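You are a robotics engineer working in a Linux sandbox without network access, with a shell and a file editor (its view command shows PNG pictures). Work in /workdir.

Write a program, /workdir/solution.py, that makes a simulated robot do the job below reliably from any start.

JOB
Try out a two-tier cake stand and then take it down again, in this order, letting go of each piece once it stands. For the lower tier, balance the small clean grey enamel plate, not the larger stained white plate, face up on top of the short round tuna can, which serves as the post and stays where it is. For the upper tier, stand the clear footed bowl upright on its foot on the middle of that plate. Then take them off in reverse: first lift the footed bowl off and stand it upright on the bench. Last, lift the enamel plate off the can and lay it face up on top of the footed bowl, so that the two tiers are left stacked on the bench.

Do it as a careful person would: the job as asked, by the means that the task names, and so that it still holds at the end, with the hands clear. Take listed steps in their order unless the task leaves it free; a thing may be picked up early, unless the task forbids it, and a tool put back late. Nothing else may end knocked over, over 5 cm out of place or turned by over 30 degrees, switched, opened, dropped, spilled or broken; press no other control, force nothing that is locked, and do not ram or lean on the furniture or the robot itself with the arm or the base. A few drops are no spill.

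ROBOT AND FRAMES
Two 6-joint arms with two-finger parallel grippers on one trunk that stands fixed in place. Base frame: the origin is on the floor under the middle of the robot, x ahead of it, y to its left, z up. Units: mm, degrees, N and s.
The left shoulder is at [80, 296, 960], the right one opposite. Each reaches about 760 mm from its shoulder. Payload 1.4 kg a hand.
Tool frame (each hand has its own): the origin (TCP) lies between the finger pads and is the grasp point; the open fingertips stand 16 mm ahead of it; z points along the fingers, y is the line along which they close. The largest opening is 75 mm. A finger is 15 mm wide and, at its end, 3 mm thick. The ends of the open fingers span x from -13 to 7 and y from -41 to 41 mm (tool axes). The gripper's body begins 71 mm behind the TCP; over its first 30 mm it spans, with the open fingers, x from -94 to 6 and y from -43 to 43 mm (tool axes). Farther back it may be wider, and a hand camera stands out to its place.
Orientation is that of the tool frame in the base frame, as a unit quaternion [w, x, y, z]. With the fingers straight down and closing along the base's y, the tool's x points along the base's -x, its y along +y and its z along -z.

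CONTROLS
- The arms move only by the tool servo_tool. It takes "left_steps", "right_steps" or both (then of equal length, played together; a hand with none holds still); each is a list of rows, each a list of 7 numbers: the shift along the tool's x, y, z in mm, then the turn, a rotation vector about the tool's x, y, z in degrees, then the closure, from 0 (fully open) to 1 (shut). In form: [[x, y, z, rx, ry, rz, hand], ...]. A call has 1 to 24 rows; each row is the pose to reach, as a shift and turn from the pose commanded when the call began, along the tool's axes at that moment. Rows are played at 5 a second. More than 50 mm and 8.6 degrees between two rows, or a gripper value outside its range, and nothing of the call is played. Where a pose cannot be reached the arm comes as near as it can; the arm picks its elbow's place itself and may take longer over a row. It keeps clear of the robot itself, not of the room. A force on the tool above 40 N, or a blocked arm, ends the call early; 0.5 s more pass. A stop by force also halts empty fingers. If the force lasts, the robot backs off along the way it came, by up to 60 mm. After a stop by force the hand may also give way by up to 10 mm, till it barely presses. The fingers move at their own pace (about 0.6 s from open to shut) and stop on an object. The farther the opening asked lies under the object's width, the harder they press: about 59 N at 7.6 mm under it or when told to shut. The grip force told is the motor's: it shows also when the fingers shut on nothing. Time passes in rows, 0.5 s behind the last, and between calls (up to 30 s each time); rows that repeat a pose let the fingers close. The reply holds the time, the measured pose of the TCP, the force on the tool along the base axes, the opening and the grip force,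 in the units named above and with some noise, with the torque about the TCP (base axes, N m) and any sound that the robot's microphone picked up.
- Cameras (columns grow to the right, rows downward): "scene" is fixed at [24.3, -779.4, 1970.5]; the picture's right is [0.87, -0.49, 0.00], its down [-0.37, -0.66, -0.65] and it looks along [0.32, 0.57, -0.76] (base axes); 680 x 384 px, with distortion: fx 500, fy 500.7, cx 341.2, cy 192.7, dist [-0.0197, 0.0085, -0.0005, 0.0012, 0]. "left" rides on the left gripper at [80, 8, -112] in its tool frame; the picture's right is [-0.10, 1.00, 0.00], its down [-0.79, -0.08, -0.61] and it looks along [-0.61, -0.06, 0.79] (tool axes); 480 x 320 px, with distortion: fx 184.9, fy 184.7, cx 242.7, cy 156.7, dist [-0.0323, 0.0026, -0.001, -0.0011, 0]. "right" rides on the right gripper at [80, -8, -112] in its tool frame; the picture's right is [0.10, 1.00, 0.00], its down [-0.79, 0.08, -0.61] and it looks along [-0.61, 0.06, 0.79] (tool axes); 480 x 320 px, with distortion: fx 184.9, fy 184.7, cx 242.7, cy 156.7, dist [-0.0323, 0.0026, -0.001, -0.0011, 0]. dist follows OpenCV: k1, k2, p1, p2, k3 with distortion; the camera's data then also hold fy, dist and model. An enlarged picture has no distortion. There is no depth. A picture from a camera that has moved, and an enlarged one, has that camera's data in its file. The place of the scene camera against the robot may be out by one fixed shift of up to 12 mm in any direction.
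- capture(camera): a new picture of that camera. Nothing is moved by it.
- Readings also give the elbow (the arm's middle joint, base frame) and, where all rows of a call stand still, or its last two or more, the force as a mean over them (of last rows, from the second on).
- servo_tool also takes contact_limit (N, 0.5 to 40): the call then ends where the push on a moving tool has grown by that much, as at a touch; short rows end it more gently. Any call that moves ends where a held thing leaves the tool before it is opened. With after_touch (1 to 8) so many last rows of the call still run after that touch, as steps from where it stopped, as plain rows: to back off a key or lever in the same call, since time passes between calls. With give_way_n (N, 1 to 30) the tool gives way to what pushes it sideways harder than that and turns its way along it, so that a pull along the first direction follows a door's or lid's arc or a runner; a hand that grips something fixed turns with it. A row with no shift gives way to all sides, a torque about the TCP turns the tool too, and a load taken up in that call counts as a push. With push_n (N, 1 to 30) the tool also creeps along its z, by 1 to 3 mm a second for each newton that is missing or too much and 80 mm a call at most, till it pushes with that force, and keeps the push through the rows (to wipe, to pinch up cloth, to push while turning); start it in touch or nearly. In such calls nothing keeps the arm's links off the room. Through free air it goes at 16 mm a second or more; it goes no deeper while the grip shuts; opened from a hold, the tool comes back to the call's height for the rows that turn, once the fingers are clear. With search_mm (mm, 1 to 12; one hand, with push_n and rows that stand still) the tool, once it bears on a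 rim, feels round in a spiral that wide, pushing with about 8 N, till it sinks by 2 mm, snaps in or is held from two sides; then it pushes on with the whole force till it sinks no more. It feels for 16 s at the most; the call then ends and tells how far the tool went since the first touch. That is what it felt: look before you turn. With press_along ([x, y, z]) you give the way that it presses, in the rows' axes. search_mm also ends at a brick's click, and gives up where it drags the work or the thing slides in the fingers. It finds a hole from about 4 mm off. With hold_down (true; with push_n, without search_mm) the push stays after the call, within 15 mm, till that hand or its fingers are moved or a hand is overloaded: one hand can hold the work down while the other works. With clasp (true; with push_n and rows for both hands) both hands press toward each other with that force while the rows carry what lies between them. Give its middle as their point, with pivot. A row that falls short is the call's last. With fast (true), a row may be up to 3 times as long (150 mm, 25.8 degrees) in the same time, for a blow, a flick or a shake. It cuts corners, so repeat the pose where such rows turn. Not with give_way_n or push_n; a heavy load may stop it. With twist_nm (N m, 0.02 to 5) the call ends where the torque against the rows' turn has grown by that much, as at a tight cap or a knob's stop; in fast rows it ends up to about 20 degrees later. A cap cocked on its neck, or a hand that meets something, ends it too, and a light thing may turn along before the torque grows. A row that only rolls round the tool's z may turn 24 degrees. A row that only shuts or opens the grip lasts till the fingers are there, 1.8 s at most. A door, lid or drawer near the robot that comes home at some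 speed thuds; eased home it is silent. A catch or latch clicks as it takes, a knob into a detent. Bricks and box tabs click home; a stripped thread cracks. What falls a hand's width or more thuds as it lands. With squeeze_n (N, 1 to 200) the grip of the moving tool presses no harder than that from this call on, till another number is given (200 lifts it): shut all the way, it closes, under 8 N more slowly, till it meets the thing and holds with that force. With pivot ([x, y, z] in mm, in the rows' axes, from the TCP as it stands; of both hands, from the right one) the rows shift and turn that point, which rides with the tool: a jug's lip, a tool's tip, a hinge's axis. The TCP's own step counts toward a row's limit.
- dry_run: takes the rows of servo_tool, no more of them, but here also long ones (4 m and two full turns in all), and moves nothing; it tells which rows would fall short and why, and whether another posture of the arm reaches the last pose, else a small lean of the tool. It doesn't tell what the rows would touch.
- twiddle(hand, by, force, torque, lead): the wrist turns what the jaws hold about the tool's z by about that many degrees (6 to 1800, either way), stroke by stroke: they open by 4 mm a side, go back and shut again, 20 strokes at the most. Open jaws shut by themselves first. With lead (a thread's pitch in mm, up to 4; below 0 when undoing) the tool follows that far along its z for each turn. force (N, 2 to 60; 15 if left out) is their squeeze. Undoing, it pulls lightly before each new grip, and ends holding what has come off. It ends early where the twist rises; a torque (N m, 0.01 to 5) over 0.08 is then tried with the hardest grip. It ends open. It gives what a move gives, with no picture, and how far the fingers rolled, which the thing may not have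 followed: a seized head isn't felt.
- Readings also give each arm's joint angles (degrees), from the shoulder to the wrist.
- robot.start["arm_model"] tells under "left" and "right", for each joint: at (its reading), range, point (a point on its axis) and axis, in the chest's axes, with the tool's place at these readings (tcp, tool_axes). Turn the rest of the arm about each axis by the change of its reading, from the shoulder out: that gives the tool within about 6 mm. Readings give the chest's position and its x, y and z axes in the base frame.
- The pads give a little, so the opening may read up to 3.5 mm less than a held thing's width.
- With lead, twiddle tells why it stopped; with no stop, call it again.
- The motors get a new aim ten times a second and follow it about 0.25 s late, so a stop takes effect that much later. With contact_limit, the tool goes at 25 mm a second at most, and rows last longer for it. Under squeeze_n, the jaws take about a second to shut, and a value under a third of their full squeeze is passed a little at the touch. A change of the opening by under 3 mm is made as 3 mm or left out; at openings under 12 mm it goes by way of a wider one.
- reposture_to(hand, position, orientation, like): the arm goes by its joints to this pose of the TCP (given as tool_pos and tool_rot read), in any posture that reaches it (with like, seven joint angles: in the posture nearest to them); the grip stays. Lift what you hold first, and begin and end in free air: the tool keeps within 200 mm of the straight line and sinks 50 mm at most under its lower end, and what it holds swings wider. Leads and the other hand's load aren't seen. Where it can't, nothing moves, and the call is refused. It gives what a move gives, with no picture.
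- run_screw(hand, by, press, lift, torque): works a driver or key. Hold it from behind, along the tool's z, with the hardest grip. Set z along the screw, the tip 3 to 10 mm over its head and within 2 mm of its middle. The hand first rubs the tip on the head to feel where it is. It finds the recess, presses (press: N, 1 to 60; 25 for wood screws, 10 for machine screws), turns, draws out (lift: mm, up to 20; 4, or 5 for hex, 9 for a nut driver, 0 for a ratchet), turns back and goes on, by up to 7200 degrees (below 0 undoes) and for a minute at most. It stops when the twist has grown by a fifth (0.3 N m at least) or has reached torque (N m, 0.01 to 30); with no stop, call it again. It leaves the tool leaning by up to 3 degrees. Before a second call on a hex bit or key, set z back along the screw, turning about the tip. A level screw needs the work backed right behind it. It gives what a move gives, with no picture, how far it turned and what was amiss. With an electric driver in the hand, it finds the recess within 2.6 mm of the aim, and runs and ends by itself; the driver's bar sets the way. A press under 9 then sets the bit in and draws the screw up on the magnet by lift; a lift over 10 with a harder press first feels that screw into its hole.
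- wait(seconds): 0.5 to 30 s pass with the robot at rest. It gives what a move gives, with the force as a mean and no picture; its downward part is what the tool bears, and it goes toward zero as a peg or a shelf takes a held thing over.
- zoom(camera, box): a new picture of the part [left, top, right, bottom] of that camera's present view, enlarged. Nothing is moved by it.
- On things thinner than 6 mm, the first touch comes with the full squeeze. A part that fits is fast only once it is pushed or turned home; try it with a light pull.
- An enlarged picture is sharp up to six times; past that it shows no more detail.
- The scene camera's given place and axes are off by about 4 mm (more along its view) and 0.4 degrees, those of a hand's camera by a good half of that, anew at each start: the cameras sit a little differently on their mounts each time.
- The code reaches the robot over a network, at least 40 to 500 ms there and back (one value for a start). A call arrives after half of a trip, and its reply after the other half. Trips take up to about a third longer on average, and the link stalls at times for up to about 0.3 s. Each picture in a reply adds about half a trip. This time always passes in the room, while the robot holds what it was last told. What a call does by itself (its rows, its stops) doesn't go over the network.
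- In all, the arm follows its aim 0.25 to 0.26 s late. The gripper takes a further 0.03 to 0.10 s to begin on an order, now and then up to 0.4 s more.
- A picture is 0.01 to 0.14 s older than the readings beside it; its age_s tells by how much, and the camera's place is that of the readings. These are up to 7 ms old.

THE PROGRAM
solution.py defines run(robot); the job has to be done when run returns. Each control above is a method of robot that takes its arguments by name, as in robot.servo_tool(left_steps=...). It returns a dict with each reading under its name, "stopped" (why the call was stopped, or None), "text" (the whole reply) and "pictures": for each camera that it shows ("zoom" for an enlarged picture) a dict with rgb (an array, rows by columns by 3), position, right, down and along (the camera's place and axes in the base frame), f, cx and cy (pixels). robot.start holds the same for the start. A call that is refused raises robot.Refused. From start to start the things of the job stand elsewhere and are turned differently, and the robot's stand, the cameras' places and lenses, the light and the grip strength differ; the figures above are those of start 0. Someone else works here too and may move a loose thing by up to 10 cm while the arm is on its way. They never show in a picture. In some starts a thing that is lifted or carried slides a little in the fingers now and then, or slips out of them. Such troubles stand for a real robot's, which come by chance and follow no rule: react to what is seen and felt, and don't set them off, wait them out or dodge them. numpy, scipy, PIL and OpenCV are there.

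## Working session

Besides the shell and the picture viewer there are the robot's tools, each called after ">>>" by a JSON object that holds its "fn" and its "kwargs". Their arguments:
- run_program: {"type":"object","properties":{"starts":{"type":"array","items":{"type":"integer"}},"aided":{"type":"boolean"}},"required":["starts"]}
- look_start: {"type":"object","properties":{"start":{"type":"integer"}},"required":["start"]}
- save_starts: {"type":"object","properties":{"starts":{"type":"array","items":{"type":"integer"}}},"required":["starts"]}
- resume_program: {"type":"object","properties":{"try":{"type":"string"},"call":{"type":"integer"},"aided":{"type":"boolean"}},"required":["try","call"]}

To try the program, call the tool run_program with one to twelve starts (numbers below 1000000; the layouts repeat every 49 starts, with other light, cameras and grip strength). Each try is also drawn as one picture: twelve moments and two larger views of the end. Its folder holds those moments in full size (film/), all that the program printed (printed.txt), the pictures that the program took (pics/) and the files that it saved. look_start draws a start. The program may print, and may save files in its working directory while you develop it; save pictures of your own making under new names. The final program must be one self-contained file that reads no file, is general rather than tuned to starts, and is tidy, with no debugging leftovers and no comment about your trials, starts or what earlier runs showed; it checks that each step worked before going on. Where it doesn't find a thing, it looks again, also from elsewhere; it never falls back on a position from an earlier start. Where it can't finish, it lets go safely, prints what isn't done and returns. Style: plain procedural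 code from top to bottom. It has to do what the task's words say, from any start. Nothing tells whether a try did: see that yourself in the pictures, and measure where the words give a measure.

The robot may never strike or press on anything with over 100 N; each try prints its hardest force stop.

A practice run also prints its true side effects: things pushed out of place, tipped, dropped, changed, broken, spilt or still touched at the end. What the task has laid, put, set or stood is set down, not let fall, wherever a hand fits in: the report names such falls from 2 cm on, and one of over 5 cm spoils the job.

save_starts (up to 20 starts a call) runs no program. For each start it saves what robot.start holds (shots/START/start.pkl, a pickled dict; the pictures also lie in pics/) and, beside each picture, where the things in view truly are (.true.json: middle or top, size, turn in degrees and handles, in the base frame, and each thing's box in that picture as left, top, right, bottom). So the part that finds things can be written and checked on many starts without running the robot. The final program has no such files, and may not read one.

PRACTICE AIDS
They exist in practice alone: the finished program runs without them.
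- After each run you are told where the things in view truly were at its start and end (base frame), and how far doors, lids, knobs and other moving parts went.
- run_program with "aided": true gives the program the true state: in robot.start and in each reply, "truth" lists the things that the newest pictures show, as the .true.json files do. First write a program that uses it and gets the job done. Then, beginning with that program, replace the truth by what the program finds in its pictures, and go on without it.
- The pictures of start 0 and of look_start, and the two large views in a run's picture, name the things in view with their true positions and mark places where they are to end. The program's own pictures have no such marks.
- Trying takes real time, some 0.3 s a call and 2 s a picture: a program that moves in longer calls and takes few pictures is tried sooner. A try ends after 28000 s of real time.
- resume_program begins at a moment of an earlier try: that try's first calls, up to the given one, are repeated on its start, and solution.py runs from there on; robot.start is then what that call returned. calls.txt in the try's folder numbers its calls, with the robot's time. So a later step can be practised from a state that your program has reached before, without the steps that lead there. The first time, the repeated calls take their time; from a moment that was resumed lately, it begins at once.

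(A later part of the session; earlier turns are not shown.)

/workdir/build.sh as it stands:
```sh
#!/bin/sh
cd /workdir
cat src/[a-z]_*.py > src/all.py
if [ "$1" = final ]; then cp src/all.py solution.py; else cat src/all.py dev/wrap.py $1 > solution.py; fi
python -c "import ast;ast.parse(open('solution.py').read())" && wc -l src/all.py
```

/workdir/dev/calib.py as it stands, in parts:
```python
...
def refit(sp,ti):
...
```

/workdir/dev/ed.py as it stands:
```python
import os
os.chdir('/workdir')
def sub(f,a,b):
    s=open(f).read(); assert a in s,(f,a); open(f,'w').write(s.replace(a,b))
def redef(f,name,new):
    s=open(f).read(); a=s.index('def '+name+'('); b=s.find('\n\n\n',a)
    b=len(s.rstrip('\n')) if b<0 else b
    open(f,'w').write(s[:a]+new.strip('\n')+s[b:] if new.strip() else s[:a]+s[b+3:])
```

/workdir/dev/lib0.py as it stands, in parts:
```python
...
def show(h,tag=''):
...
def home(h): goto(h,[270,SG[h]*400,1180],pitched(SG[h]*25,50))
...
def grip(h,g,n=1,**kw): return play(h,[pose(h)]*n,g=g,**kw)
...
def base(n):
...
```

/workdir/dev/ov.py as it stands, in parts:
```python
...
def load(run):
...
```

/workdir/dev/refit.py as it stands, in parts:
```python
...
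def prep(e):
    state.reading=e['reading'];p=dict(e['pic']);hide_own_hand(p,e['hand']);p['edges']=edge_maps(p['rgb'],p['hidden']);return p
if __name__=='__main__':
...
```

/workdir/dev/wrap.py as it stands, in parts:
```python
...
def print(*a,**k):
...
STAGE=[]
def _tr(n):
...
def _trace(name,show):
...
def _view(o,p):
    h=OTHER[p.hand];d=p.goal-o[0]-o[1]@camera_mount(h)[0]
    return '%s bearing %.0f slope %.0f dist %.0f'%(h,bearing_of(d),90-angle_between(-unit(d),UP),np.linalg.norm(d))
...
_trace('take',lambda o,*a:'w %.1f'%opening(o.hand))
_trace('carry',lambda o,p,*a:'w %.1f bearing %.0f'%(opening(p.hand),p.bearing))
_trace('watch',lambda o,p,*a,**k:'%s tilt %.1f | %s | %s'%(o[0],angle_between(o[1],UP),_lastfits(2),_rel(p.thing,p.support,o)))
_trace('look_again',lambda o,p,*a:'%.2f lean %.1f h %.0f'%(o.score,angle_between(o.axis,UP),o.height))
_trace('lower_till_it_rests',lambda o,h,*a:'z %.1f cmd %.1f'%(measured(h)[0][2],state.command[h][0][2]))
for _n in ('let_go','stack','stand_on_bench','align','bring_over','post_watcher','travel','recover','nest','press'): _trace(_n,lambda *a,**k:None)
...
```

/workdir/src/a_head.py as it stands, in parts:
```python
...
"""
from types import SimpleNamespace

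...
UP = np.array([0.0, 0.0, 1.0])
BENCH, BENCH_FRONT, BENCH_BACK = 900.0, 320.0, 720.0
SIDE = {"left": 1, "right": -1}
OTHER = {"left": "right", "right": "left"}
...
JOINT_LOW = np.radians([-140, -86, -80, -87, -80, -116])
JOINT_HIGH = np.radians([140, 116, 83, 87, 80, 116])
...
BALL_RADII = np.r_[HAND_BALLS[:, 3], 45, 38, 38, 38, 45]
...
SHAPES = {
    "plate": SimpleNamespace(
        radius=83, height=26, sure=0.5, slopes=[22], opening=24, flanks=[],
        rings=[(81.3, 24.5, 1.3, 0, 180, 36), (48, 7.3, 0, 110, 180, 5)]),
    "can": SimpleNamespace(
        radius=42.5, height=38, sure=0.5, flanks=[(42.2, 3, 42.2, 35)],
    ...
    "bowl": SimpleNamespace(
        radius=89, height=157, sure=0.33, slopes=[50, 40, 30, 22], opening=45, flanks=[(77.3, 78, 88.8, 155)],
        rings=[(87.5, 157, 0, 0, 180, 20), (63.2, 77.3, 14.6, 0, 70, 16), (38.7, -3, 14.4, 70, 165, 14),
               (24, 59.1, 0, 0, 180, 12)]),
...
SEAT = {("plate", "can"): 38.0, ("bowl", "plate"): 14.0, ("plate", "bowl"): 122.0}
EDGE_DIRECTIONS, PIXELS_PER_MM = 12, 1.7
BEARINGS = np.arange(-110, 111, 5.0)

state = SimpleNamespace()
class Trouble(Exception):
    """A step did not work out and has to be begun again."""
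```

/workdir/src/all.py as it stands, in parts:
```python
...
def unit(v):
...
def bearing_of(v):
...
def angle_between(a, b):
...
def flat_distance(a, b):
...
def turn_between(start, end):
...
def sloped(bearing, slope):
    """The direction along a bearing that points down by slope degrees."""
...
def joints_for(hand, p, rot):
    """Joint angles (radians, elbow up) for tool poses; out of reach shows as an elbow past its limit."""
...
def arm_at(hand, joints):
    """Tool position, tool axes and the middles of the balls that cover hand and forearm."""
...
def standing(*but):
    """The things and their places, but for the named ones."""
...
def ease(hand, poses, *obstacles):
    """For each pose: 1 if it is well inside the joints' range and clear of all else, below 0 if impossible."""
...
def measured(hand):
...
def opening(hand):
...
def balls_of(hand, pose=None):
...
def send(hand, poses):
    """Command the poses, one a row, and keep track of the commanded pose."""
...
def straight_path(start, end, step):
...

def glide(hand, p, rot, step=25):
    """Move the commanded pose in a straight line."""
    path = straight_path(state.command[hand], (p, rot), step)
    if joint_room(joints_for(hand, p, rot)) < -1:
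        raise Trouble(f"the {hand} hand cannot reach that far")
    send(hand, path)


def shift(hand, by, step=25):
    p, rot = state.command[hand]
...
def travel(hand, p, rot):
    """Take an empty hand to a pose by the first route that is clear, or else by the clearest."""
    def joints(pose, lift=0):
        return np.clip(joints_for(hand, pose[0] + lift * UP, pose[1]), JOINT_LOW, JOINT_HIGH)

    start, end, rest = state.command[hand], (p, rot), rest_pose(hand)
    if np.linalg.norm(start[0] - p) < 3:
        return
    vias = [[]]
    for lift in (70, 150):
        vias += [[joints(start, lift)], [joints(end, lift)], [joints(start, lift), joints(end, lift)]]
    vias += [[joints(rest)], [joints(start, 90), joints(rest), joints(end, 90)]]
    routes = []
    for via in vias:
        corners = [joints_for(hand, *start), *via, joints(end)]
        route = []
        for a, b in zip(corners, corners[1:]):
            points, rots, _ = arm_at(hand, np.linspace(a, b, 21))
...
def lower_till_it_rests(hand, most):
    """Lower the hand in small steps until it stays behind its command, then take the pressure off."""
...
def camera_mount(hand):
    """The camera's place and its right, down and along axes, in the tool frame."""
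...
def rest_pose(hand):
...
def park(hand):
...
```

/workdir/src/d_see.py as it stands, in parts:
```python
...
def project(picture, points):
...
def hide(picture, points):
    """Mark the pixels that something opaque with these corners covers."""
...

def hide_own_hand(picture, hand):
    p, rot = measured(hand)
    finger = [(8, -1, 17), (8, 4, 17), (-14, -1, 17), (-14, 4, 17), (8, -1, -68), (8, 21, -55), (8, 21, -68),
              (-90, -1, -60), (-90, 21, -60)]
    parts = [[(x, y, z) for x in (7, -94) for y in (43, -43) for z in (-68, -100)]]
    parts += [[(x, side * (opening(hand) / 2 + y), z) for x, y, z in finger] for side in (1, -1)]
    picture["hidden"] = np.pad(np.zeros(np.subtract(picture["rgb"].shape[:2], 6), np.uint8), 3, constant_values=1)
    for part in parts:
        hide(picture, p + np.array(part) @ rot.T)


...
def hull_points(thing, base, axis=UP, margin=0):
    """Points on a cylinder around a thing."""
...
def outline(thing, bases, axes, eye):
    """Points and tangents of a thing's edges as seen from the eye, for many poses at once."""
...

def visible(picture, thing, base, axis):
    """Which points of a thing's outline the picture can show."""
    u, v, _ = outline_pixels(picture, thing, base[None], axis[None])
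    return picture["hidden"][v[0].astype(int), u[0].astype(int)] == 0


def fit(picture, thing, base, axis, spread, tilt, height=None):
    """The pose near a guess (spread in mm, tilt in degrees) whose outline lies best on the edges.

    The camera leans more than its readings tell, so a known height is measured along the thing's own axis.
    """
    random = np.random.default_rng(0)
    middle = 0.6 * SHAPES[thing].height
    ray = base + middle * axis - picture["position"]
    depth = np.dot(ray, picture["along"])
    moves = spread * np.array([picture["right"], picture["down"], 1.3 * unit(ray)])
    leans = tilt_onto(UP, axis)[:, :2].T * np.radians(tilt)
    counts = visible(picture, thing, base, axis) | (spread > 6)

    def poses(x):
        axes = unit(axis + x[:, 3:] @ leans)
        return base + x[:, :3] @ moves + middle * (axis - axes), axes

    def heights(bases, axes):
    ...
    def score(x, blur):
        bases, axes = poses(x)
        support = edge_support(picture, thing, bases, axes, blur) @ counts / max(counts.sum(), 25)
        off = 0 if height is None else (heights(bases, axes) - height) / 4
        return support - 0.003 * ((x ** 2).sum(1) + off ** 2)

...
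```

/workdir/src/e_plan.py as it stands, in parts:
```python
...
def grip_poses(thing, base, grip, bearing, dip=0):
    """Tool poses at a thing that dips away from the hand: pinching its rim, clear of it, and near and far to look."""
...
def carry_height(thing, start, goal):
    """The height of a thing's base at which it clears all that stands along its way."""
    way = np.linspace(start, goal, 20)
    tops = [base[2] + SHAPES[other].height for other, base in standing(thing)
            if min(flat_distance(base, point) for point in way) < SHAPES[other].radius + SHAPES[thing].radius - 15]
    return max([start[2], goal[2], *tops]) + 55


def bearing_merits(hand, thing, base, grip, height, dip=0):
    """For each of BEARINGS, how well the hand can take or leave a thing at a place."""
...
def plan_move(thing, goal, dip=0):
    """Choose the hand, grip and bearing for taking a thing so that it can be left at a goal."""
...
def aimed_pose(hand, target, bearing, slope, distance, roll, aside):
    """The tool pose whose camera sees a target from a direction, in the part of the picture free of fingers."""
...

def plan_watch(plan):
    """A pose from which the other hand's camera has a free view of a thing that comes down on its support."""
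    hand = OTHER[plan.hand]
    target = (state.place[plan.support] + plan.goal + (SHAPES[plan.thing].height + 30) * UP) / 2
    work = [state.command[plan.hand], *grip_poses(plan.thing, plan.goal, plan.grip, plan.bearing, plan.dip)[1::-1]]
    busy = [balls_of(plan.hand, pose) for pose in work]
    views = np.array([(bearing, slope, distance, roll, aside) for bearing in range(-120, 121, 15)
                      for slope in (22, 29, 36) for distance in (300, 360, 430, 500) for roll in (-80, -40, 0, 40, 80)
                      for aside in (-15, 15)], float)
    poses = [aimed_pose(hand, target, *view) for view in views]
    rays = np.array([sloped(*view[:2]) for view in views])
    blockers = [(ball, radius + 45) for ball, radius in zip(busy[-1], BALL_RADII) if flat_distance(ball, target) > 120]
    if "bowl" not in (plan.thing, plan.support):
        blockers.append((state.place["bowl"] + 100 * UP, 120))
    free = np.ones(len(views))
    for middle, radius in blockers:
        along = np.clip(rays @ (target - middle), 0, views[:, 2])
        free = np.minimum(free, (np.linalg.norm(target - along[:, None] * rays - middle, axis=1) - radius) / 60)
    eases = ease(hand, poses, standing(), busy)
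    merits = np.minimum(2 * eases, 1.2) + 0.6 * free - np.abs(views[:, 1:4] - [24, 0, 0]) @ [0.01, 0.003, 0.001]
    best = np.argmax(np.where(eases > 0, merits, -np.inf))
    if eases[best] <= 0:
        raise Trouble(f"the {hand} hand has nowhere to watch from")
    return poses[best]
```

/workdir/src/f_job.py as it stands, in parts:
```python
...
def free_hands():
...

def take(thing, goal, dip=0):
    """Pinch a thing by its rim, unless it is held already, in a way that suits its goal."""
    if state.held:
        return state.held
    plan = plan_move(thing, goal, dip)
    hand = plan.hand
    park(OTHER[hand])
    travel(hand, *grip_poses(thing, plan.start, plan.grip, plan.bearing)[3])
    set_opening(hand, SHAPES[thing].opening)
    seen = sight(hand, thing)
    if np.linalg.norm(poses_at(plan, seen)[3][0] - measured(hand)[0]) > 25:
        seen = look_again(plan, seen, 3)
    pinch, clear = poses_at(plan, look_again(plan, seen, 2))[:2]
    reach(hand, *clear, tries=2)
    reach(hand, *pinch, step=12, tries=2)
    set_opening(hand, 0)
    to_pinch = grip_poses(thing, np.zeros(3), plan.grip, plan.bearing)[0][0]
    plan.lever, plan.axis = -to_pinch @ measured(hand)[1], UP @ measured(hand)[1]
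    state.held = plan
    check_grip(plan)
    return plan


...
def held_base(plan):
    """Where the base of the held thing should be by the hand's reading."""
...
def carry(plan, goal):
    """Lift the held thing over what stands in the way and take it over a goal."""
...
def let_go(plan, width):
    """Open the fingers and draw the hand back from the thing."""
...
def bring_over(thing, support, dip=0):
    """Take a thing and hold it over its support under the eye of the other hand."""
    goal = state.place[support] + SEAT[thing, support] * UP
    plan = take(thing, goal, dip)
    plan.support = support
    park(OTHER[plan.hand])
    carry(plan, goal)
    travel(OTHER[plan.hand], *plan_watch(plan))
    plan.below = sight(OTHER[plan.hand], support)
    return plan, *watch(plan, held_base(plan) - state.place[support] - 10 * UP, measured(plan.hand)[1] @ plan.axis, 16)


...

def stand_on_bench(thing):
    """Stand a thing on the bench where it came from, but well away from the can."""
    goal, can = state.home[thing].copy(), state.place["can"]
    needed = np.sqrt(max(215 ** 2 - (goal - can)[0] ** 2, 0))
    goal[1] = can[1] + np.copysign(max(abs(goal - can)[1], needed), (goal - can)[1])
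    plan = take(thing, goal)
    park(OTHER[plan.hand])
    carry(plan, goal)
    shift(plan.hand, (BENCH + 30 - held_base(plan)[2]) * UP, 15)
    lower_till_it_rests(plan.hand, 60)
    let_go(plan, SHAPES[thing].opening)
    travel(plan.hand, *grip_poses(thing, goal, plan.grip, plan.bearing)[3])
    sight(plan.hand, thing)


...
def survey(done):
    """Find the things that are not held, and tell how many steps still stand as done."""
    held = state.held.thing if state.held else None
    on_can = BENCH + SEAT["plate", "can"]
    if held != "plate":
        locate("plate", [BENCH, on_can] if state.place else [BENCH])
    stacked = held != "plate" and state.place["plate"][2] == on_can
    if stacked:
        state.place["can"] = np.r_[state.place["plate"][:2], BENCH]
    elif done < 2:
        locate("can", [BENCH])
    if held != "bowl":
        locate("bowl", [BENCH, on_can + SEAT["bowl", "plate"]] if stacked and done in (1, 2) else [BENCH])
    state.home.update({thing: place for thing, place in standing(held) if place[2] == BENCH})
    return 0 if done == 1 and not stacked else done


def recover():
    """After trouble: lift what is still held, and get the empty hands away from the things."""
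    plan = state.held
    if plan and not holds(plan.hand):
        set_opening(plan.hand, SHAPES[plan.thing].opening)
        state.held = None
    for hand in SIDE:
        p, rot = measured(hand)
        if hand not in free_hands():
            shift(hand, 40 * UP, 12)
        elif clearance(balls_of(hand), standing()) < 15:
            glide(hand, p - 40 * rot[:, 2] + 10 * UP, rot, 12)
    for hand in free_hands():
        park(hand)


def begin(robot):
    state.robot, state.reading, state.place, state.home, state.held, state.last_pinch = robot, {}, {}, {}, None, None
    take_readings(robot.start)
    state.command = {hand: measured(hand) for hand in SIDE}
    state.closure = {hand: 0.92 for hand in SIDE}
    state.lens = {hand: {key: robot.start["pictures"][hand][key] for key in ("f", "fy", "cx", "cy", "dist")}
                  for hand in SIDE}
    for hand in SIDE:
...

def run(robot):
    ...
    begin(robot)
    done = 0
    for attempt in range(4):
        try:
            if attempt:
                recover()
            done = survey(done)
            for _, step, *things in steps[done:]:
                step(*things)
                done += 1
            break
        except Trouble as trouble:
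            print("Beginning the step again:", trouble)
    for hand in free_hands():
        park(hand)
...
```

```bash
cd /workdir && tail -n +8 runs/030_start0/trace.txt | cut -c1-150; echo; tail -n +7 runs/030_start1/trace.txt | cut -c1-150
```

```text
[26] carry w 3.4 bearing -35
[26] plan_watch right bearing 45 slope 24 dist 303
[29] sight right can [427.4 -14.6 900. ] lean 1.5 h 897| 0.73 | can c[429. -18. 919.] t0 z900.0
[30] watch [ 3.5 17.5 81.3] tilt 6.7 | plate 0.72 can 0.71 | TRUE [ 4. 17. 83.] tilt 7 err [-0.  1. -2.]
[33] watch [ 3.9  0.6 47.4] tilt 0.5 | plate 0.73 can 0.69 | TRUE [ 2. -2. 49.] tilt 1 err [ 2.  3. -2.]
[36] watch [-3.1  1.6 48.3] tilt 1.0 | plate 0.74 can 0.70 | TRUE [-5. -1. 50.] tilt 1 err [ 2.  3. -2.]
[46] lower_till_it_rests z 961.6 cmd 959.1
[47] watch [ 1.4 -2.5 39.9] tilt 4.6 | plate 0.75 can 0.63 | TRUE [-0. -5. 41.] tilt 5 err [ 2.  2. -1.]
[51] watch [ 1.6 -2.4 36.4] tilt 0.9 | plate 0.80 can 0.64 | TRUE [-0. -5. 38.] tilt 0 err [ 2.  3. -2.]
[51] plan_move bowl right side -1 slope 50 bearing 0.0 merit 1.52
[56] sight right bowl [ 470.3 -284.4  900. ] lean 0.7 h 897| 0.52 | bowl c[ 465. -284.  978.] t0 z900.0
[59] look_again 0.57 lean 1.0 h 896
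[64] take w 4.4
[66] carry w 4.4 bearing 10
[66] plan_watch left bearing -90 slope 36 dist 342
[69] sight left plate [438.9 -29.6 938. ] lean 2.9 h 939| 0.83 | plate c[429. -23. 951.] t0 z938.0
[70] watch [-11.4 -35.5  85.4] tilt 9.6 | bowl 0.46 plate 0.83 | TRUE [-2. 12. 97.] tilt 1 err [-10. -47. -11.]
[70] TROUBLE in stack/align : the right hand cannot reach that far
Beginning the step again: the right hand cannot reach that far
[70] TROUBLE in recover : the right hand cannot reach that far
Beginning the step again: the right hand cannot reach that far
[70] TROUBLE in recover : the right hand cannot reach that far
Beginning the step again: the right hand cannot reach that far
[70] TROUBLE in recover : the right hand cannot reach that far
Beginning the step again: the right hand cannot reach that far
Not done: the bowl on the plate, the bowl on the bench, the plate on the bowl
calls 71 time 131.0 cpu 30

[25] take w 3.4
[27] carry w 3.4 bearing -35
[27] plan_watch right bearing 15 slope 37 dist 305
[30] sight right can [559.6 -59.6 900. ] lean 4.9 h 899| 0.55 | can c[567. -61. 919.] t0 z900.0
[31] watch [-4.8  4.1 85.5] tilt 3.7 | plate 0.73 can 0.69 | TRUE [-6.  3. 87.] tilt 3 err [ 1.  1. -2.]
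[34] watch [ 0.2  0.1 51.3] tilt 0.7 | plate 0.72 can 0.66 | TRUE [-2. -1. 53.] tilt 0 err [ 2.  1. -2.]
[36] watch [-2.6  1.4 47. ] tilt 0.1 | plate 0.73 can 0.55 | TRUE [-4.  1. 48.] tilt 1 err [ 1.  0. -1.]
[44] lower_till_it_rests z 965.8 cmd 963.3
[45] watch [ 2.1 -1.8 39.7] tilt 3.1 | plate 0.74 can 0.40 | TRUE [ 1. -2. 41.] tilt 4 err [ 2.  1. -1.]
[49] watch [ 4.3 -1.9 36.5] tilt 1.2 | plate 0.77 can 0.52 | TRUE [ 3. -2. 38.] tilt 0 err [ 2.  0. -2.]
[49] plan_move bowl right side 1 slope 30 bearing 10.0 merit 1.18
[54] sight right bowl [ 507.1 -240.8  900. ] lean 3.9 h 905| 0.45 | bowl c[ 510. -250.  978.] t0 z900.0
[57] look_again 0.33 lean 3.7 h 921
[62] TROUBLE in stack/bring_over/take : the bowl is not between the fingers
Beginning the step again: the bowl is not between the fingers
[68] locate plate [575.6 -68.7 938. ] | plate 0.76 | plate c[570. -63. 951.] t0 z938.0
[71] locate bowl [ 460.6 -303.8  900. ] | bowl 0.59 | bowl c[ 459. -316.  978.] t0 z900.0
[71] plan_move bowl right side -1 slope 30 bearing 5.0 merit 1.17
[76] sight right bowl [ 457.9 -339.2  900. ] lean 5.4 h 903| 0.48 | bowl c[ 459. -316.  978.] t0 z900.0
[79] look_again 0.49 lean 5.5 h 902
[84] take w 7.0
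[86] carry w 7.0 bearing 20
[86] plan_watch left bearing -60 slope 36 dist 342
[89] sight left plate [567.4 -70.5 938. ] lean 1.9 h 938| 0.72 | plate c[570. -63. 951.] t0 z938.0
[90] watch [  7.4 -29.8  73.5] tilt 1.8 | bowl 0.43 plate 0.65 | TRUE [  7. -21.  71.] tilt 3 err [ 1. -8.  3.]
[93] watch [-0.9  6.1 32.2] tilt 1.5 | bowl 0.47 plate 0.62 | TRUE [-1.  5. 30.] tilt 1 err [-0.  1.  3.]
[96] watch [-0.3  4.3 32.9] tilt 0.5 | bowl 0.50 plate 0.63 | TRUE [-0.  3. 30.] tilt 1 err [-0.  2.  3.]
[99] watch [-2.8  3.9 34.4] tilt 1.0 | bowl 0.49 plate 0.64 | TRUE [-1. -2. 29.] tilt 0 err [-2.  6.  6.]
[102] watch [-1.4 -1.4 32.9] tilt 0.5 | bowl 0.47 plate 0.63 | TRUE [-0. -6. 28.] tilt 1 err [-1.  4.  5.]
[105] watch [-3.4 -6.3 21.1] tilt 1.0 | bowl 0.45 plate 0.66 | TRUE [-2. -3. 19.] tilt 0 err [-2. -4.  3.]
[108] watch [-7.8  0.5 25. ] tilt 1.5 | bowl 0.47 plate 0.65 | TRUE [-4. -1. 20.] tilt 1 err [-4.  1.  6.]
[111] watch [-0.4  2.  19.7] tilt 1.2 | bowl 0.47 plate 0.66 | TRUE [ 1.  1. 15.] tilt 1 err [-2.  1.  5.]
[114] watch [-4.2 -8.8 23.8] tilt 1.2 | bowl 0.45 plate 0.64 | TRUE [ 2. -3. 21.] tilt 1 err [-6. -5.  3.]
[121] lower_till_it_rests z 1105.3 cmd 1103.0
[122] watch [ 8.1 -0.  18.1] tilt 3.1 | bowl 0.44 plate 0.69 | TRUE [ 4.  1. 15.] tilt 3 err [ 4. -1.  3.]
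[126] watch [ 7.6  0.9 18.6] tilt 4.3 | bowl 0.48 plate 0.69 | TRUE [ 4.  1. 15.] tilt 4 err [ 4. -1.  4.]
[126] plan_move bowl right side -1 slope 30 bearing 20.0 merit 1.37
[131] sight right bowl [577.2 -78.3 952. ] lean 8.4 h 951| 0.49 | bowl c[ 572.  -66. 1031.] t4 z945.0
[134] look_again 0.50 lean 8.6 h 950
[139] take w 7.8
[141] carry w 6.7 bearing 0
[151] lower_till_it_rests z 1057.3 cmd 1055.0
[157] TROUBLE in stand_on_bench/sight : the bowl is not where it was
Beginning the step again: the bowl is not where it was
[161] locate plate [580.  -70.2 938. ] | plate 0.75 | plate c[574. -66. 951.] t0 z938.0
[164] locate bowl [ 500.6 -299.1  900. ] | bowl 0.55 | bowl c[ 500. -312.  978.] t0 z900.0
[164] plan_move bowl right side -1 slope 50 bearing 0.0 merit 1.80
[169] sight right bowl [ 503.1 -329.9  900. ] lean 4.9 h 899| 0.55 | bowl c[ 500. -312.  978.] t0 z900.0
[172] look_again 0.57 lean 5.1 h 901
[177] take w 5.5
[179] carry w 5.5 bearing 0
[190] lower_till_it_rests z 1047.1 cmd 1044.8
[196] sight right bowl [ 510.5 -317.9  900. ] lean 5.2 h 902| 0.57 | bowl c[ 510. -299.  978.] t0 z900.0
[196] plan_move plate right side 1 slope 22 bearing 10.0 merit 1.56
[201] sight right plate [557.6 -57.  938. ] lean 4.4 h 945| 0.72 | plate c[574. -66. 951.] t0 z938.0
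[203] look_again 0.75 lean 3.2 h 952
[208] take w 3.4
[210] carry w 3.2 bearing 0
[210] plan_watch left bearing -90 slope 16 dist 289
[214] sight left bowl [ 503.8 -301.3  900. ] lean 2.6 h 903| 0.58 | bowl c[ 510. -299.  978.] t0 z900.0
[215] watch [  0.3 -86.  207.2] tilt 3.5 | plate 0.66 bowl 0.55 | TRUE [ 14. -23. 195.] tilt 5 err [-13. -63.  13.] bowlyaw -114
[218] watch [  8.3  -9.9 157.1] tilt 19.1 | plate 0.73 bowl 0.51 | TRUE [  1.  45. 162.] tilt 20 err [  7. -55.  -5.] bowlyaw -114
[221] watch [ -3.5 -24.4 162.3] tilt 20.6 | plate 0.64 bowl 0.57 | TRUE [-13.  39. 168.] tilt 20 err [  9. -63.  -6.] bowlyaw -114
[224] watch [ -0.3  -4.3 175.5] tilt 17.9 | plate 0.52 bowl 0.57 | TRUE [-17.  36. 178.] tilt 19 err [ 17. -40.  -3.] bowlyaw -114
[227] watch [ 15.6 -42.5 147.2] tilt 15.1 | plate 0.63 bowl 0.58 | TRUE [-23.  35. 180.] tilt 18 err [ 39. -78. -33.] bowlyaw -114
[229] TROUBLE in nest/align : the right hand was stopped: it fell short
Beginning the step again: the right hand was stopped: it fell short
[235] locate bowl [ 518.9 -305.7  900. ] | bowl 0.54 | bowl c[ 510. -299.  978.] t0 z900.0
[235] take w 3.2
[238] TROUBLE in nest/bring_over/carry : the right hand was stopped: it fell short
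Beginning the step again: the right hand was stopped: it fell short
Not done: the plate on the bowl
calls 238 time 422.9 cpu 97
```

```bash
cd /workdir && python dev/calls.py 030_start1 right 54 57 bowl | cut -c1-120; python dev/ov.py c4 s0.8 030_start0 69 70 030_start1 57 90 114 214 215 218
```

```text
55 servo p [ 433.1 -168.  1096.5] p-cmd [-3.3 -0.8 -2.8] rot [-0.1  0.6 -0.4] w 44.6 F [-4.0, -2.1, -3.9] M [0.02, -0.01
56 servo p [ 438.5 -166.2 1100.6] p-cmd [-1.9 -0.1 -1. ] rot [-0.2  0.4 -0.1] w 44.6 F [0.3, 3.1, 1.9] M [-0.05, 0.08, -
```

View /workdir/view/z.png

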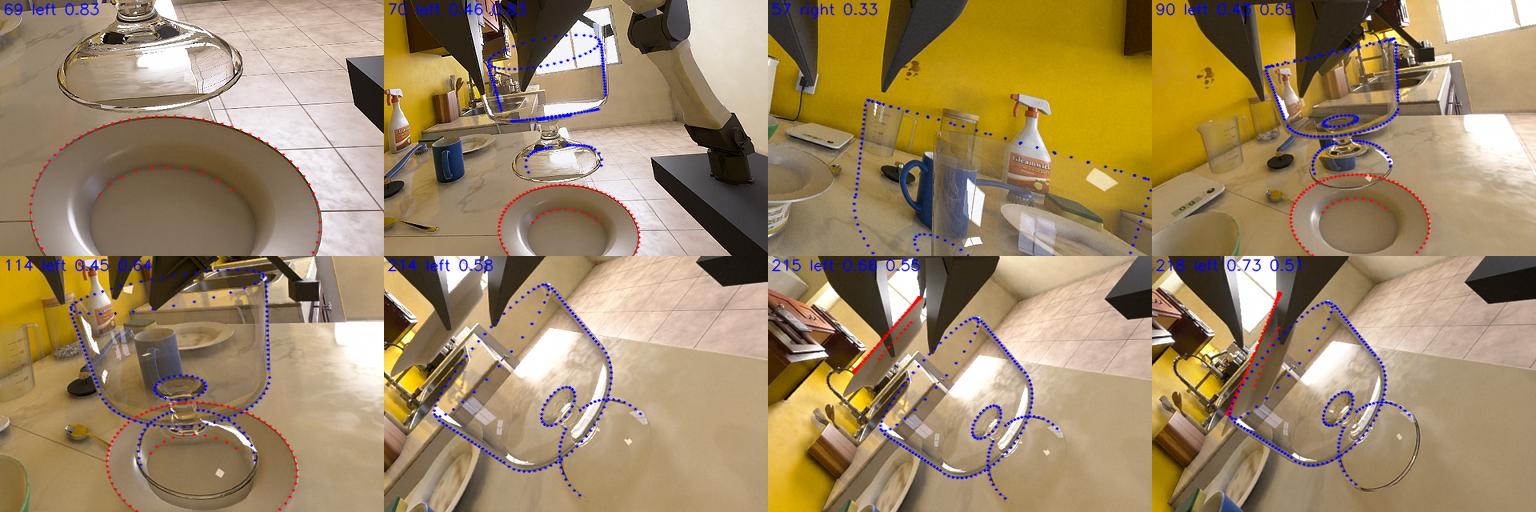

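```bash
cd /workdir && cat dev/plans.py; python - <<'E'
import json,glob,numpy as np
rows=[]
for s in range(49):
    T={}
    for f in glob.glob(f'/workdir/shots/{s}/**/*.true.json',recursive=True):
        d=json.load(open(f)); d=d if isinstance(d,list) else d.get('things',d)
        for t in d: T[t['name']+str(t.get('centre',''))]=t
    if s==0: print([ (t['name'],t.get('centre'),t.get('size')) for t in T.values() if t.get('centre') and t['centre'][0]<830 and t['centre'][2]>900])
    g=lambda n:[t for t in T.values() if t['name']==n]
    try: b,c,p=[np.array(g(n)[0]['centre']) for n in('footed trifle bowl','can of tuna','enamel plate')]
    except Exception as e: print(s,'missing');continue
    m=[t['centre'][0] for t in g('mug') if t['centre'][1]<0]
    edge=(m[0]-370) if m else np.nan
    rows.append((s,edge,b[0]-edge,c[0]-edge,p[0]-edge,b[1],c[1],p[1]))
R=np.array(rows);print('edge,b,c,p behind edge min',np.nanmin(R,0)[1:],'max',np.nanmax(R,0)[1:])
E
```

```text
import sys,json,glob,time
sys.path.insert(0,'/workdir/src')
from all import *
np.set_printoptions(precision=0,suppress=True,linewidth=200)
N={'enamel plate':'plate','can of tuna':'can','footed trifle bowl':'bowl'}
def layout(s):
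    out={}
    for f in glob.glob(f'/workdir/shots/{s}/**/*.true.json',recursive=True):
        d=json.load(open(f)); d=d['things'] if isinstance(d,dict) else d
        for t in d:
            if t['name'] in N: out[N[t['name']]]=np.r_[t['centre'][:2],900.]
    return out
if __name__=='__main__':
  for s in map(int,sys.argv[1:]) if sys.argv[1:] else range(49):
    state.place=layout(s); spot=state.place['bowl']; line=f'{s:2d}';state.last_pinch=None
    for thing,support in (('plate','can'),('bowl','plate'),('bowl',None),('plate','bowl')):
        goal=state.place[support]+SEAT[thing,support]*UP if support else spot
        try:
            p=plan_move(thing,goal,13 if support=="bowl" else 0); line+=f' | {p.hand[0]} {p.grip.side:2d} {p.grip.slope} {p.bearings} {p.merit:.2f}'
            if thing=='bowl': state.last_pinch=p.bearings[1]+90*p.grip.side
            if support:
                p.support=support;hb=np.r_[goal[:2],carry_height(thing,p.start,goal)];state.place[thing]=hb;state.command={p.hand:grip_poses(thing,hb,p.grip,p.bearings[1])[0]}
                o=plan_watch(p);h=OTHER[p.hand];d=(state.place[support]+goal+(SHAPES[thing].height+30)*UP)/2-o[0]-o[1]@camera_mount(h)[0];line+=' W%.0f,%.0f,%.0f'%(bearing_of(d),90-angle_between(-unit(d),UP),np.linalg.norm(d))
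        except Trouble as e: line+=' | NONE'
        state.place[thing]=goal
    print(line)
[('enamel plate', [454.0, 226.0, 913.0], [166.0, 166.0, 26.0]), ('can of tuna', [429.0, -18.0, 919.0], [85.0, 85.0, 38.0]), ('footed trifle bowl', [465.0, -284.0, 978.0], [179.0, 175.0, 157.0]), ('mug', [700.0, 320.0, 947.0], [116.0, 78.0, 95.0]), ('mug', [710.0, -280.0, 947.0], [116.0, 78.0, 95.0]), ('cereal bowl', [720.0, 100.0, 934.0], [150.0, 148.0, 68.0])]
edge,b,c,p behind edge min [ 340.   95.   84.   99. -410. -240.   70.] max [ 340.  198.  238.  193. -110.  156.  366.]
```

```bash
cd /workdir && python - <<'E'
import json,glob,numpy as np,collections
G=collections.defaultdict(list)
for s in range(49):
    T={}
    for f in glob.glob(f'/workdir/shots/{s}/**/*.true.json',recursive=True):
        d=json.load(open(f)); d=d if isinstance(d,list) else d.get('things',d)
        for t in d: T[t['name']+str(t.get('centre',t.get('top','')))]=t
    J={t['name']:t['centre'] for t in T.values() if t['name'] in('footed trifle bowl','can of tuna','enamel plate')}
    C=tuple(sorted((t['name'],*t['centre'][:2]) for t in T.values() if t.get('centre') and t['centre'][0]<860 and t['centre'][2]>900 and t['name'] not in J))
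    top=[t.get('top') or t.get('centre') for t in T.values() if 'bench' in t['name']]
    G[top[0][0]-420 if top else None].append((s,J,C))
for k,v in G.items():
    print('edge',k,len(v),sorted(set(c for _,_,C in v for c in C)))
    for n in v[0][1]: x=np.array([J[n][0] for _,J,_ in v if n in J]);print('   ',n,x.min(),x.max())
E
```

```text
edge 340.0 36 [('cereal bowl', 720.0, 100.0), ('cereal bowl', 720.0, 150.0), ('cereal bowl', 720.0, 200.0), ('mug', 700.0, 220.0), ('mug', 700.0, 270.0), ('mug', 700.0, 320.0), ('mug', 700.0, 370.0), ('mug', 700.0, 420.0), ('mug', 710.0, -380.0), ('mug', 710.0, -330.0), ('mug', 710.0, -280.0), ('mug', 710.0, -230.0), ('mug', 710.0, -180.0), ('teaspoon', 720.0, -200.0)]
    enamel plate 439.0 533.0
    can of tuna 409.0 578.0
    footed trifle bowl 435.0 538.0
edge 390.0 6 []
    enamel plate 511.0 552.0
    can of tuna 496.0 625.0
    footed trifle bowl 505.0 560.0
edge 290.0 6 [('cereal bowl', 670.0, 100.0), ('cereal bowl', 670.0, 150.0), ('mug', 650.0, 270.0), ('mug', 650.0, 320.0), ('mug', 650.0, 370.0), ('toaster browning dial', 682.0, 500.0)]
    enamel plate 382.0 467.0
    can of tuna 421.0 537.0
    footed trifle bowl 403.0 455.0
edge None 1 []
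    enamel plate 519.0 519.0
    can of tuna 479.0 479.0
    footed trifle bowl 549.0 549.0
```

```bash
cd /workdir && python - <<'E'
exec(open('dev/ed.py').read())
f='src/a_head.py'
sub(f,'radius=83, height=26, sure=0.5, slopes=[22], opening=24, flanks=[],','radius=83, height=26, sure=0.5, slopes=[22], opening=24, lift=52, flanks=[],')
sub(f,'''radius=89, height=157, sure=0.33, slopes=[50, 40, 30, 22], opening=45, flanks=[(77.3, 78, 88.8, 155)],
''','''radius=89, height=157, sure=0.37, slopes=[50, 40, 30, 22], opening=45, lift=38,
        flanks=[(77.3, 78, 88.8, 155)],
''')
sub(f,'BEARINGS = np','NEARLY_SHUT = 0.92\nBEARINGS = np')
f='src/c_move.py'
redef(f,'glide','''def glide(hand, p, rot, step=25):
    """Move the commanded pose in a straight line; the tool leans a little where the wrist is at its limit."""
    near, leaning = p, rot
    for _ in range(4):
        near, leaning, _ = arm_at(hand, np.clip(joints_for(hand, p, leaning), JOINT_LOW, JOINT_HIGH))
    if np.linalg.norm(near - p) > 10 or np.linalg.norm(turn_between(rot, leaning)) > np.radians(10):
        raise Trouble(f"the {hand} hand cannot reach that far")
    send(hand, straight_path(state.command[hand], (near, leaning), step))
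''')
sub(f,'''    if np.linalg.norm(start[0] - p) < 3:
        return
''','''    if np.linalg.norm(start[0] - p) < 3:
        return
    state.closure[hand] = NEARLY_SHUT
''')
f='src/d_see.py'
redef(f,'hide_own_hand','''def hide_own_hand(picture, hand, size):
    p, rot = measured(hand)
    finger = [(8, -1, 17), (8, 4, 17), (-14, -1, 17), (-14, 4, 17), (8, -1, -68), (8, 21, -55), (8, 21, -68),
              (-90, -1, -60), (-90, 21, -60)]
    parts = [[(x, y, z) for x in (7, -94) for y in (43, -43) for z in (-68, -100)]]
    parts += [[(x, side * (opening(hand) / 2 + y), z) for x, y, z in finger] for side in (1, -1)]
    picture["hidden"] = np.pad(np.zeros(np.subtract(size, 6), np.uint8), 3, constant_values=1)
    for part in parts:
        hide(picture, p + np.array(part) @ rot.T)


def view_from(hand):
    """The data of a hand's camera where it is now, without a picture."""
    p, rot = measured(hand)
    place, axes = camera_mount(hand)
    view = dict(state.lens[hand], position=p + rot @ place, **dict(zip(("right", "down", "along"), axes @ rot.T)))
    hide_own_hand(view, hand, (320, 480))
    return view


def in_sight(picture, points):
    """Which points the picture can show."""
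    u, v = project(picture, points)
    rows, columns = picture["hidden"].shape
    return picture["hidden"][np.clip(v, 0, rows - 1).astype(int), np.clip(u, 0, columns - 1).astype(int)] == 0
''')
sub(f,'''        p, rot = measured(hand)
        place, axes = camera_mount(hand)
        view = dict(state.lens[hand], position=p + rot @ place, **dict(zip(("right", "down", "along"), axes @ rot.T)))
        u, v = project(view, around)''','''        view = view_from(hand)
        u, v = project(view, around)''')
sub(f,'hide_own_hand(picture, hand)\n    picture["edges"]','hide_own_hand(picture, hand, picture["rgb"].shape[:2])\n    picture["edges"]')
redef(f,'visible','''def visible(picture, thing, base, axis):
    """Which points of a thing's outline the picture can show."""
    return in_sight(picture, outline(thing, base[None], axis[None], picture["position"])[0][0])
''')
sub(f,'''        off = 0 if height is None else (heights(bases, axes) - height) / 4
        return support - 0.003 * ((x ** 2).sum(1) + off ** 2)''','''        off = 0 if height is None else (heights(bases, axes) - height) / 6.5
        return support - 0.008 * ((x ** 2).sum(1) + off ** 2)''')
sub(f,'1.3 * unit(ray)','unit(ray)')
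f='src/e_plan.py'
sub(f,'return max([start[2], goal[2], *tops]) + 55','return max([start[2], goal[2], *tops]) + SHAPES[thing].lift')
redef(f,'plan_watch','''def plan_watch(plan):
    """A pose from which the other hand's camera has a free view of a thing that comes down on its support."""
    hand, high = OTHER[plan.hand], state.place[plan.thing]
    target = plan.goal + SHAPES[plan.thing].height / 2 * UP
    work = [state.command[plan.hand], *grip_poses(plan.thing, plan.goal, plan.grip, plan.bearing, plan.dip)[1::-1]]
    busy = [balls_of(plan.hand, pose) for pose in work]
    views = np.array([(bearing, slope, distance, roll, aside) for bearing in range(-120, 121, 15)
                      for slope in (22, 29, 36, 43) for distance in (300, 360, 430, 500)
                      for roll in (-80, -40, 0, 40, 80) for aside in (-22, 0, 22)], float)
    poses = [aimed_pose(hand, target, *view) for view in views]
    rays = np.array([sloped(*view[:2]) for view in views])
    blockers = [(ball, radius + 45) for ball, radius in zip(busy[-1], BALL_RADII) if flat_distance(ball, target) > 120]
    if "bowl" not in (plan.thing, plan.support):
        blockers.append((state.place["bowl"] + 100 * UP, 120))
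    free = np.ones(len(views))
    for middle, radius in blockers:
        along = np.clip(rays @ (target - middle), 0, views[:, 2])
        free = np.minimum(free, (np.linalg.norm(target - along[:, None] * rays - middle, axis=1) - radius) / 60)
    points = np.vstack([hull_points(plan.thing, high), hull_points(plan.thing, plan.goal),
                        hull_points(plan.support, state.place[plan.support])])
    p_now, rot_now = measured(hand)
    framed = in_sight(view_from(hand), np.array([p_now + (points - p) @ rot @ rot_now.T for p, rot in poses])).mean(1)
    eases = ease(hand, poses, standing(), busy)
    merits = (np.minimum(2 * eases, 1.2) + 0.6 * free + 1.5 * framed
              - np.abs(views[:, 1:4] - [24, 0, 0]) @ [0.01, 0.003, 0.001])
    if plan.thing == "plate":
        to_eye = unit(target - views[:, 2:3] * rays - high - 10 * UP)
        merits += 6 * np.minimum(np.minimum(to_eye[:, 2], to_eye @ sloped(plan.bearing, 1.4 * plan.dip - 90)) - 0.3, 0)
    best = np.argmax(np.where(eases > 0, merits, -np.inf))
    if eases[best] <= 0:
        raise Trouble(f"the {hand} hand has nowhere to watch from")
    return poses[best]
''')
f='src/f_job.py'
sub(f,'hand: 0.92 for','hand: NEARLY_SHUT for')
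sub(f,'plan.axis, 16)','plan.axis, 14)')
redef(f,'stand_on_bench','''def stand_on_bench(thing):
    """Stand a thing in the row that the three things were found in, beside the can."""
    can = state.place["can"]
    goal = np.array([state.row, can[1] - np.copysign(230, can[1]), BENCH])
    plan = take(thing, goal)
    park(OTHER[plan.hand])
    carry(plan, goal)
    shift(plan.hand, (BENCH + 30 - held_base(plan)[2]) * UP, 15)
    lower_till_it_rests(plan.hand, 60)
    let_go(plan, SHAPES[thing].opening)
''')
sub(f,'''    state.home.update({thing: place for thing, place in standing(held) if place[2] == BENCH})
''','''    state.row = state.row or np.median([place[0] for place in state.place.values()])
''')
sub(f,'state.place, state.home, state.held, state.last_pinch = robot, {}, {}, {}, None, None','state.place = robot, {}, {}\n    state.held = state.last_pinch = state.row = None')
sub(f,'''    done = 0
    for attempt in range(4):
        try:
            if attempt:
                recover()
            done = survey(done)
            for _, step, *things in steps[done:]:
                step(*things)
                done += 1
            break
        except Trouble as trouble:
            print("Beginning the step again:", trouble)
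''','''    done = troubles = 0
    while done < len(steps) and troubles < 3:
        try:
            recover()
            done = survey(done)
            _, step, *things = steps[done]
            step(*things)
            done += 1
        except Trouble as trouble:
            print("Beginning the step again:", trouble)
            troubles += 1
''')
sub(f,'''    for hand in free_hands():
        park(hand)


def begin''','''    for hand in free_hands() if state.place else ():
        park(hand)


def begin''')
sub('dev/wrap.py',"_trace('lower_till_it_rests',lambda o,h,*a:'z %.1f cmd %.1f'%(measured(h)[0][2],state.command[h][0][2]))",
"""def _peek():
    if 'stand_on_bench' not in STAGE or 'truth' not in state.robot.start: return ''
    state.robot.capture(camera='scene'); return ' held %s | %s'%(held_base(state.held),_tr('bowl'))
_trace('lower_till_it_rests',lambda o,h,*a:'z %.1f cmd %.1f'%(measured(h)[0][2],state.command[h][0][2])+_peek())""")
sub('dev/wrap.py',"(opening(p.hand),p.bearing))","(opening(p.hand),p.bearing)+_peek())")
sub('dev/wrap.py',"d=p.goal-o[0]-o[1]@camera_mount(h)[0]","d=p.goal+SHAPES[p.thing].height/2*UP-o[0]-o[1]@camera_mount(h)[0]")
for g in('dev/refit.py','dev/lab.py'): sub(g,"hide_own_hand(p,e['hand'])","hide_own_hand(p,e['hand'],p['rgb'].shape[:2])")
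E
./build.sh
cat > dev/plans.py <<'E'
import sys,json,glob,time
sys.path.insert(0,'/workdir/src')
from all import *
import all as A
np.set_printoptions(precision=0,suppress=True,linewidth=200)
N={'enamel plate':'plate','can of tuna':'can','footed trifle bowl':'bowl'}
def layout(s):
    out={}
    for f in glob.glob(f'/workdir/shots/{s}/**/*.true.json',recursive=True):
        d=json.load(open(f)); d=d['things'] if isinstance(d,dict) else d
        for t in d:
            if t['name'] in N: out[N[t['name']]]=np.r_[t['centre'][:2],900.]
    return out
state.lens={h:dict(f=185,fy=185,cx=240,cy=160,dist=[-.03,0,0,0,0]) for h in SIDE}
A.measured=lambda h:rest_pose(h);A.opening=lambda h:6
if __name__=='__main__':
  for s in map(int,sys.argv[1:]) if sys.argv[1:] else range(49):
    state.place=layout(s); c=state.place['can'];spot=np.array([np.median([p[0] for p in state.place.values()]),c[1]-np.copysign(230,c[1]),900]); line=f'{s:2d}';state.last_pinch=None
    for thing,support in (('plate','can'),('bowl','plate'),('bowl',None),('plate','bowl')):
        goal=state.place[support]+SEAT[thing,support]*UP if support else spot
        try:
            p=plan_move(thing,goal,13 if support=="bowl" else 0);ht=carry_height(thing,p.start,goal);b0=p.bearing
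            p.bearing=BEARINGS[np.argmax(bearing_merits(p.hand,thing,goal,p.grip,ht,p.dip)-.001*abs(BEARINGS-b0))];p.goal=goal
            line+=f'|{p.hand[0]}{p.grip.side:+d} {p.grip.slope} {p.merit:.1f}'
            if thing=='bowl': state.last_pinch=p.bearing+90*p.grip.side
            if support:
                p.support=support;hb=np.r_[goal[:2],ht];state.place[thing]=hb;state.command={p.hand:grip_poses(thing,hb,p.grip,p.bearing)[0]}
                o=plan_watch(p);h=OTHER[p.hand];d=goal+SHAPES[thing].height/2*UP-o[0]-o[1]@camera_mount(h)[0];line+=' W%.0f,%.0f,%.0f'%(bearing_of(d)-p.bearing,90-angle_between(-unit(d),UP),np.linalg.norm(d))
        except Trouble as e: line+='| NONE'
        state.place[thing]=goal
    print(line)
E
time python dev/plans.py 0 1 2 3 9 19 20 23 26 35 46 47
```

```text
967 src/all.py
 0|l-1 22 1.5 W85,29,300|r-1 50 1.5 W-100,22,300|l+1 50 1.5|r+1 22 1.6 W-110,36,300
 1|l-1 22 1.6 W50,36,300|r-1 40 1.3 W-75,22,300|r-1 22 1.1|r+1 22 1.6 W-105,36,300
 2|l+1 22 1.6 W90,29,300|r-1 22 1.0 W-85,22,300|r-1 22 1.2|l+1 22 1.6 W125,36,300
 3|l-1 22 1.6 W85,29,300|r-1 50 1.5 W-100,22,300|l+1 50 1.6|r+1 22 1.6 W-110,36,300
 9|l-1 22 1.5 W60,36,300|r-1 30 1.2 W-80,22,300|r-1 30 1.4|l+1 22 1.6 W125,36,300
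19|l-1 22 1.6 W95,29,300|r-1 50 1.6 W-90,22,300|r-1 40 1.6|r+1 22 1.6 W-115,36,300
20|l-1 22 1.6 W55,36,300|r-1 40 1.4 W-95,22,300|r-1 30 1.4|r+1 22 1.6 W-105,36,300
23|l+1 22 1.6 W65,29,300|r-1 22 1.0 W-70,22,300|r-1 22 1.2|l+1 22 1.6 W115,36,300
26|l+1 22 1.6 W60,29,360|r-1 40 1.3 W-50,22,300|r-1 30 1.3|r+1 22 1.6 W-105,36,300
35|l+1 22 1.6 W105,43,300|l+1 22 1.0 W35,22,300|l+1 22 1.2|l+1 22 1.6 W130,36,300
46|r+1 22 1.6 W-110,29,300|r-1 22 1.0 W-70,22,300|r-1 22 1.2|l+1 22 1.6 W120,36,300
47|l-1 22 1.6 W65,29,300|l+1 22 1.0 W35,22,300|l+1 30 1.4|l+1 22 1.6 W135,36,300
real	0m28.781s
user	0m28.350s
sys	0m0.536s
```

```bash
cd /workdir && python - <<'E'
exec(open('dev/ed.py').read())
f='src/e_plan.py'
redef(f,'plan_move','''def plan_move(thing, goals, dip=0):
    """Choose the hand, grip and bearing for taking a thing so that it can be left at one of some goals."""
    start, plans = state.place[thing], []
    for goal, hand, side, slope in product(goals, SIDE, (1, -1), SHAPES[thing].slopes):
        grip, height = SimpleNamespace(side=side, slope=slope), carry_height(thing, start, goal)
        take, leave = np.meshgrid(bearing_merits(hand, thing, start, grip, height),
                                  bearing_merits(hand, thing, goal, grip, height, dip), indexing="ij")
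        merit = np.minimum(take, leave) + 0.2 * (take + leave) - 0.001 * np.abs(BEARINGS[:, None] - BEARINGS)
        if thing == "bowl":
            merit += 0.2 * (BEARINGS[:, None] + 90 * side == state.last_pinch)
        bearings = BEARINGS[list(np.unravel_index(np.argmax(merit), merit.shape))]
        way = zip(np.linspace(np.r_[start[:2], height], np.r_[goal[:2], height], 6), np.linspace(*bearings, 6))
        worst = ease(hand, [grip_poses(thing, base, grip, bearing)[0] for base, bearing in way], [], (), BENCH - 50).min()
        if min(worst, np.minimum(take, leave).max()) > -0.15:
            merit = merit.max() + 0.2 * worst - 0.02 * (SHAPES[thing].slopes[0] - slope) - abs(goal[1]) / 1500
            plans.append(SimpleNamespace(merit=merit, hand=hand, grip=grip, bearing=bearings[0],
                                         thing=thing, start=start, goal=goal, dip=dip))
    if not plans:
        raise Trouble(f"no hand can take the {thing} to its place")
    return max(plans, key=lambda plan: plan.merit)
''')
sub('src/a_head.py','from types','from itertools import product\nfrom types')
f='src/f_job.py'
sub(f,'def take(thing, goal, dip=0):','def take(thing, goals, dip=0):')
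sub(f,'plan_move(thing, goal, dip)','plan_move(thing, goals, dip)')
sub(f,'in a way that suits its goal','in a way that suits one of some goals')
sub(f,'plan = take(thing, goal, dip)','plan = take(thing, [goal], dip)')
sub(f,'''    can = state.place["can"]
    goal = np.array([state.row, can[1] - np.copysign(230, can[1]), BENCH])
    plan = take(thing, goal)
    park(OTHER[plan.hand])
    carry(plan, goal)
''','''    sides = [y for y in state.place["can"][1] + np.array([230, -230]) if abs(y) < 370]
    plan = take(thing, [np.array([state.row, y, BENCH]) for y in sides])
    carry(plan, plan.goal)
''')
sub(f,'''    park(OTHER[plan.hand])
    carry(plan, goal)''','''    carry(plan, goal)''')
sub(f,'''    park(OTHER[hand])
    travel(hand, *grip''','''    travel(hand, *grip''')
sub(f,'''    plan = plan_move(thing, goals, dip)
''','''    plan = plan_move(thing, goals, dip)
''')
sub(f,'''    if state.held:
        return state.held
    plan = plan_move(thing, goals, dip)
    hand = plan.hand
''','''    plan = state.held or plan_move(thing, goals, dip)
    hand = plan.hand
    park(OTHER[hand])
    if state.held:
        return plan
''')
sub(f,'''    for hand in free_hands() if state.place else ():
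        park(hand)


def begin''','''    for hand in free_hands() if state.place else ():
        park(hand)


def begin''')
sub('dev/plans.py',"spot=np.array([np.median([p[0] for p in state.place.values()]),c[1]-np.copysign(230,c[1]),900])","spots=[np.array([np.median([p[0] for p in state.place.values()]),y,900]) for y in(c[1]+230,c[1]-230) if abs(y)<370]")
sub('dev/plans.py',"if support else spot\n","if support else None\n")
sub('dev/plans.py',"p=plan_move(thing,goal,13 if support==\"bowl\" else 0);","p=plan_move(thing,[goal] if support else spots,13 if support==\"bowl\" else 0);goal=p.goal;")
sub('dev/plans.py',"{p.merit:.1f}'","{p.merit:.1f}'+('' if support else ' y%.0f'%goal[1])")
E
./build.sh; python dev/plans.py 0 1 2 9 20 23 26 35 46 47
```

```text
960 src/all.py
 0|l-1 22 1.5 W85,29,300|r-1 50 1.5 W-100,22,300|r-1 50 1.6 y-248|l+1 22 1.4 W115,36,300
 1|l-1 22 1.5 W50,36,300|r-1 40 1.3 W-75,22,300|r-1 40 1.3 y-291|r+1 22 1.4 W-105,36,300
 2|l+1 22 1.5 W90,29,300|r-1 22 0.9 W-85,22,300|r-1 22 1.2 y-74|l+1 22 1.5 W125,36,300
 9|l-1 22 1.5 W60,36,300|r-1 30 1.1 W-80,22,300|r-1 30 1.3 y-164|l+1 22 1.5 W125,36,300
20|l-1 22 1.5 W55,36,300|r-1 40 1.3 W-95,22,300|r-1 40 1.3 y-332|r-1 22 1.3 W-100,36,360
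23|l+1 22 1.5 W65,29,300|r-1 22 0.9 W-70,22,300|l+1 40 1.1 y337|l+1 22 1.3 W85,36,360
26|l+1 22 1.4 W60,29,360|r-1 40 1.2 W-50,22,300|r-1 30 1.3 y-10|r+1 22 1.6 W-105,36,300
35|l+1 22 1.5 W105,43,300|l+1 22 0.9 W35,22,300|l+1 22 1.1 y-116|l+1 22 1.5 W130,36,300
46|r+1 22 1.5 W-110,29,300|r-1 22 1.0 W-70,22,300|l+1 40 1.1 y304|l+1 22 1.4 W105,29,360
47|l-1 22 1.5 W65,29,300|l+1 22 0.9 W35,22,300|l+1 30 1.3 y-119|l+1 22 1.5 W135,36,300
```

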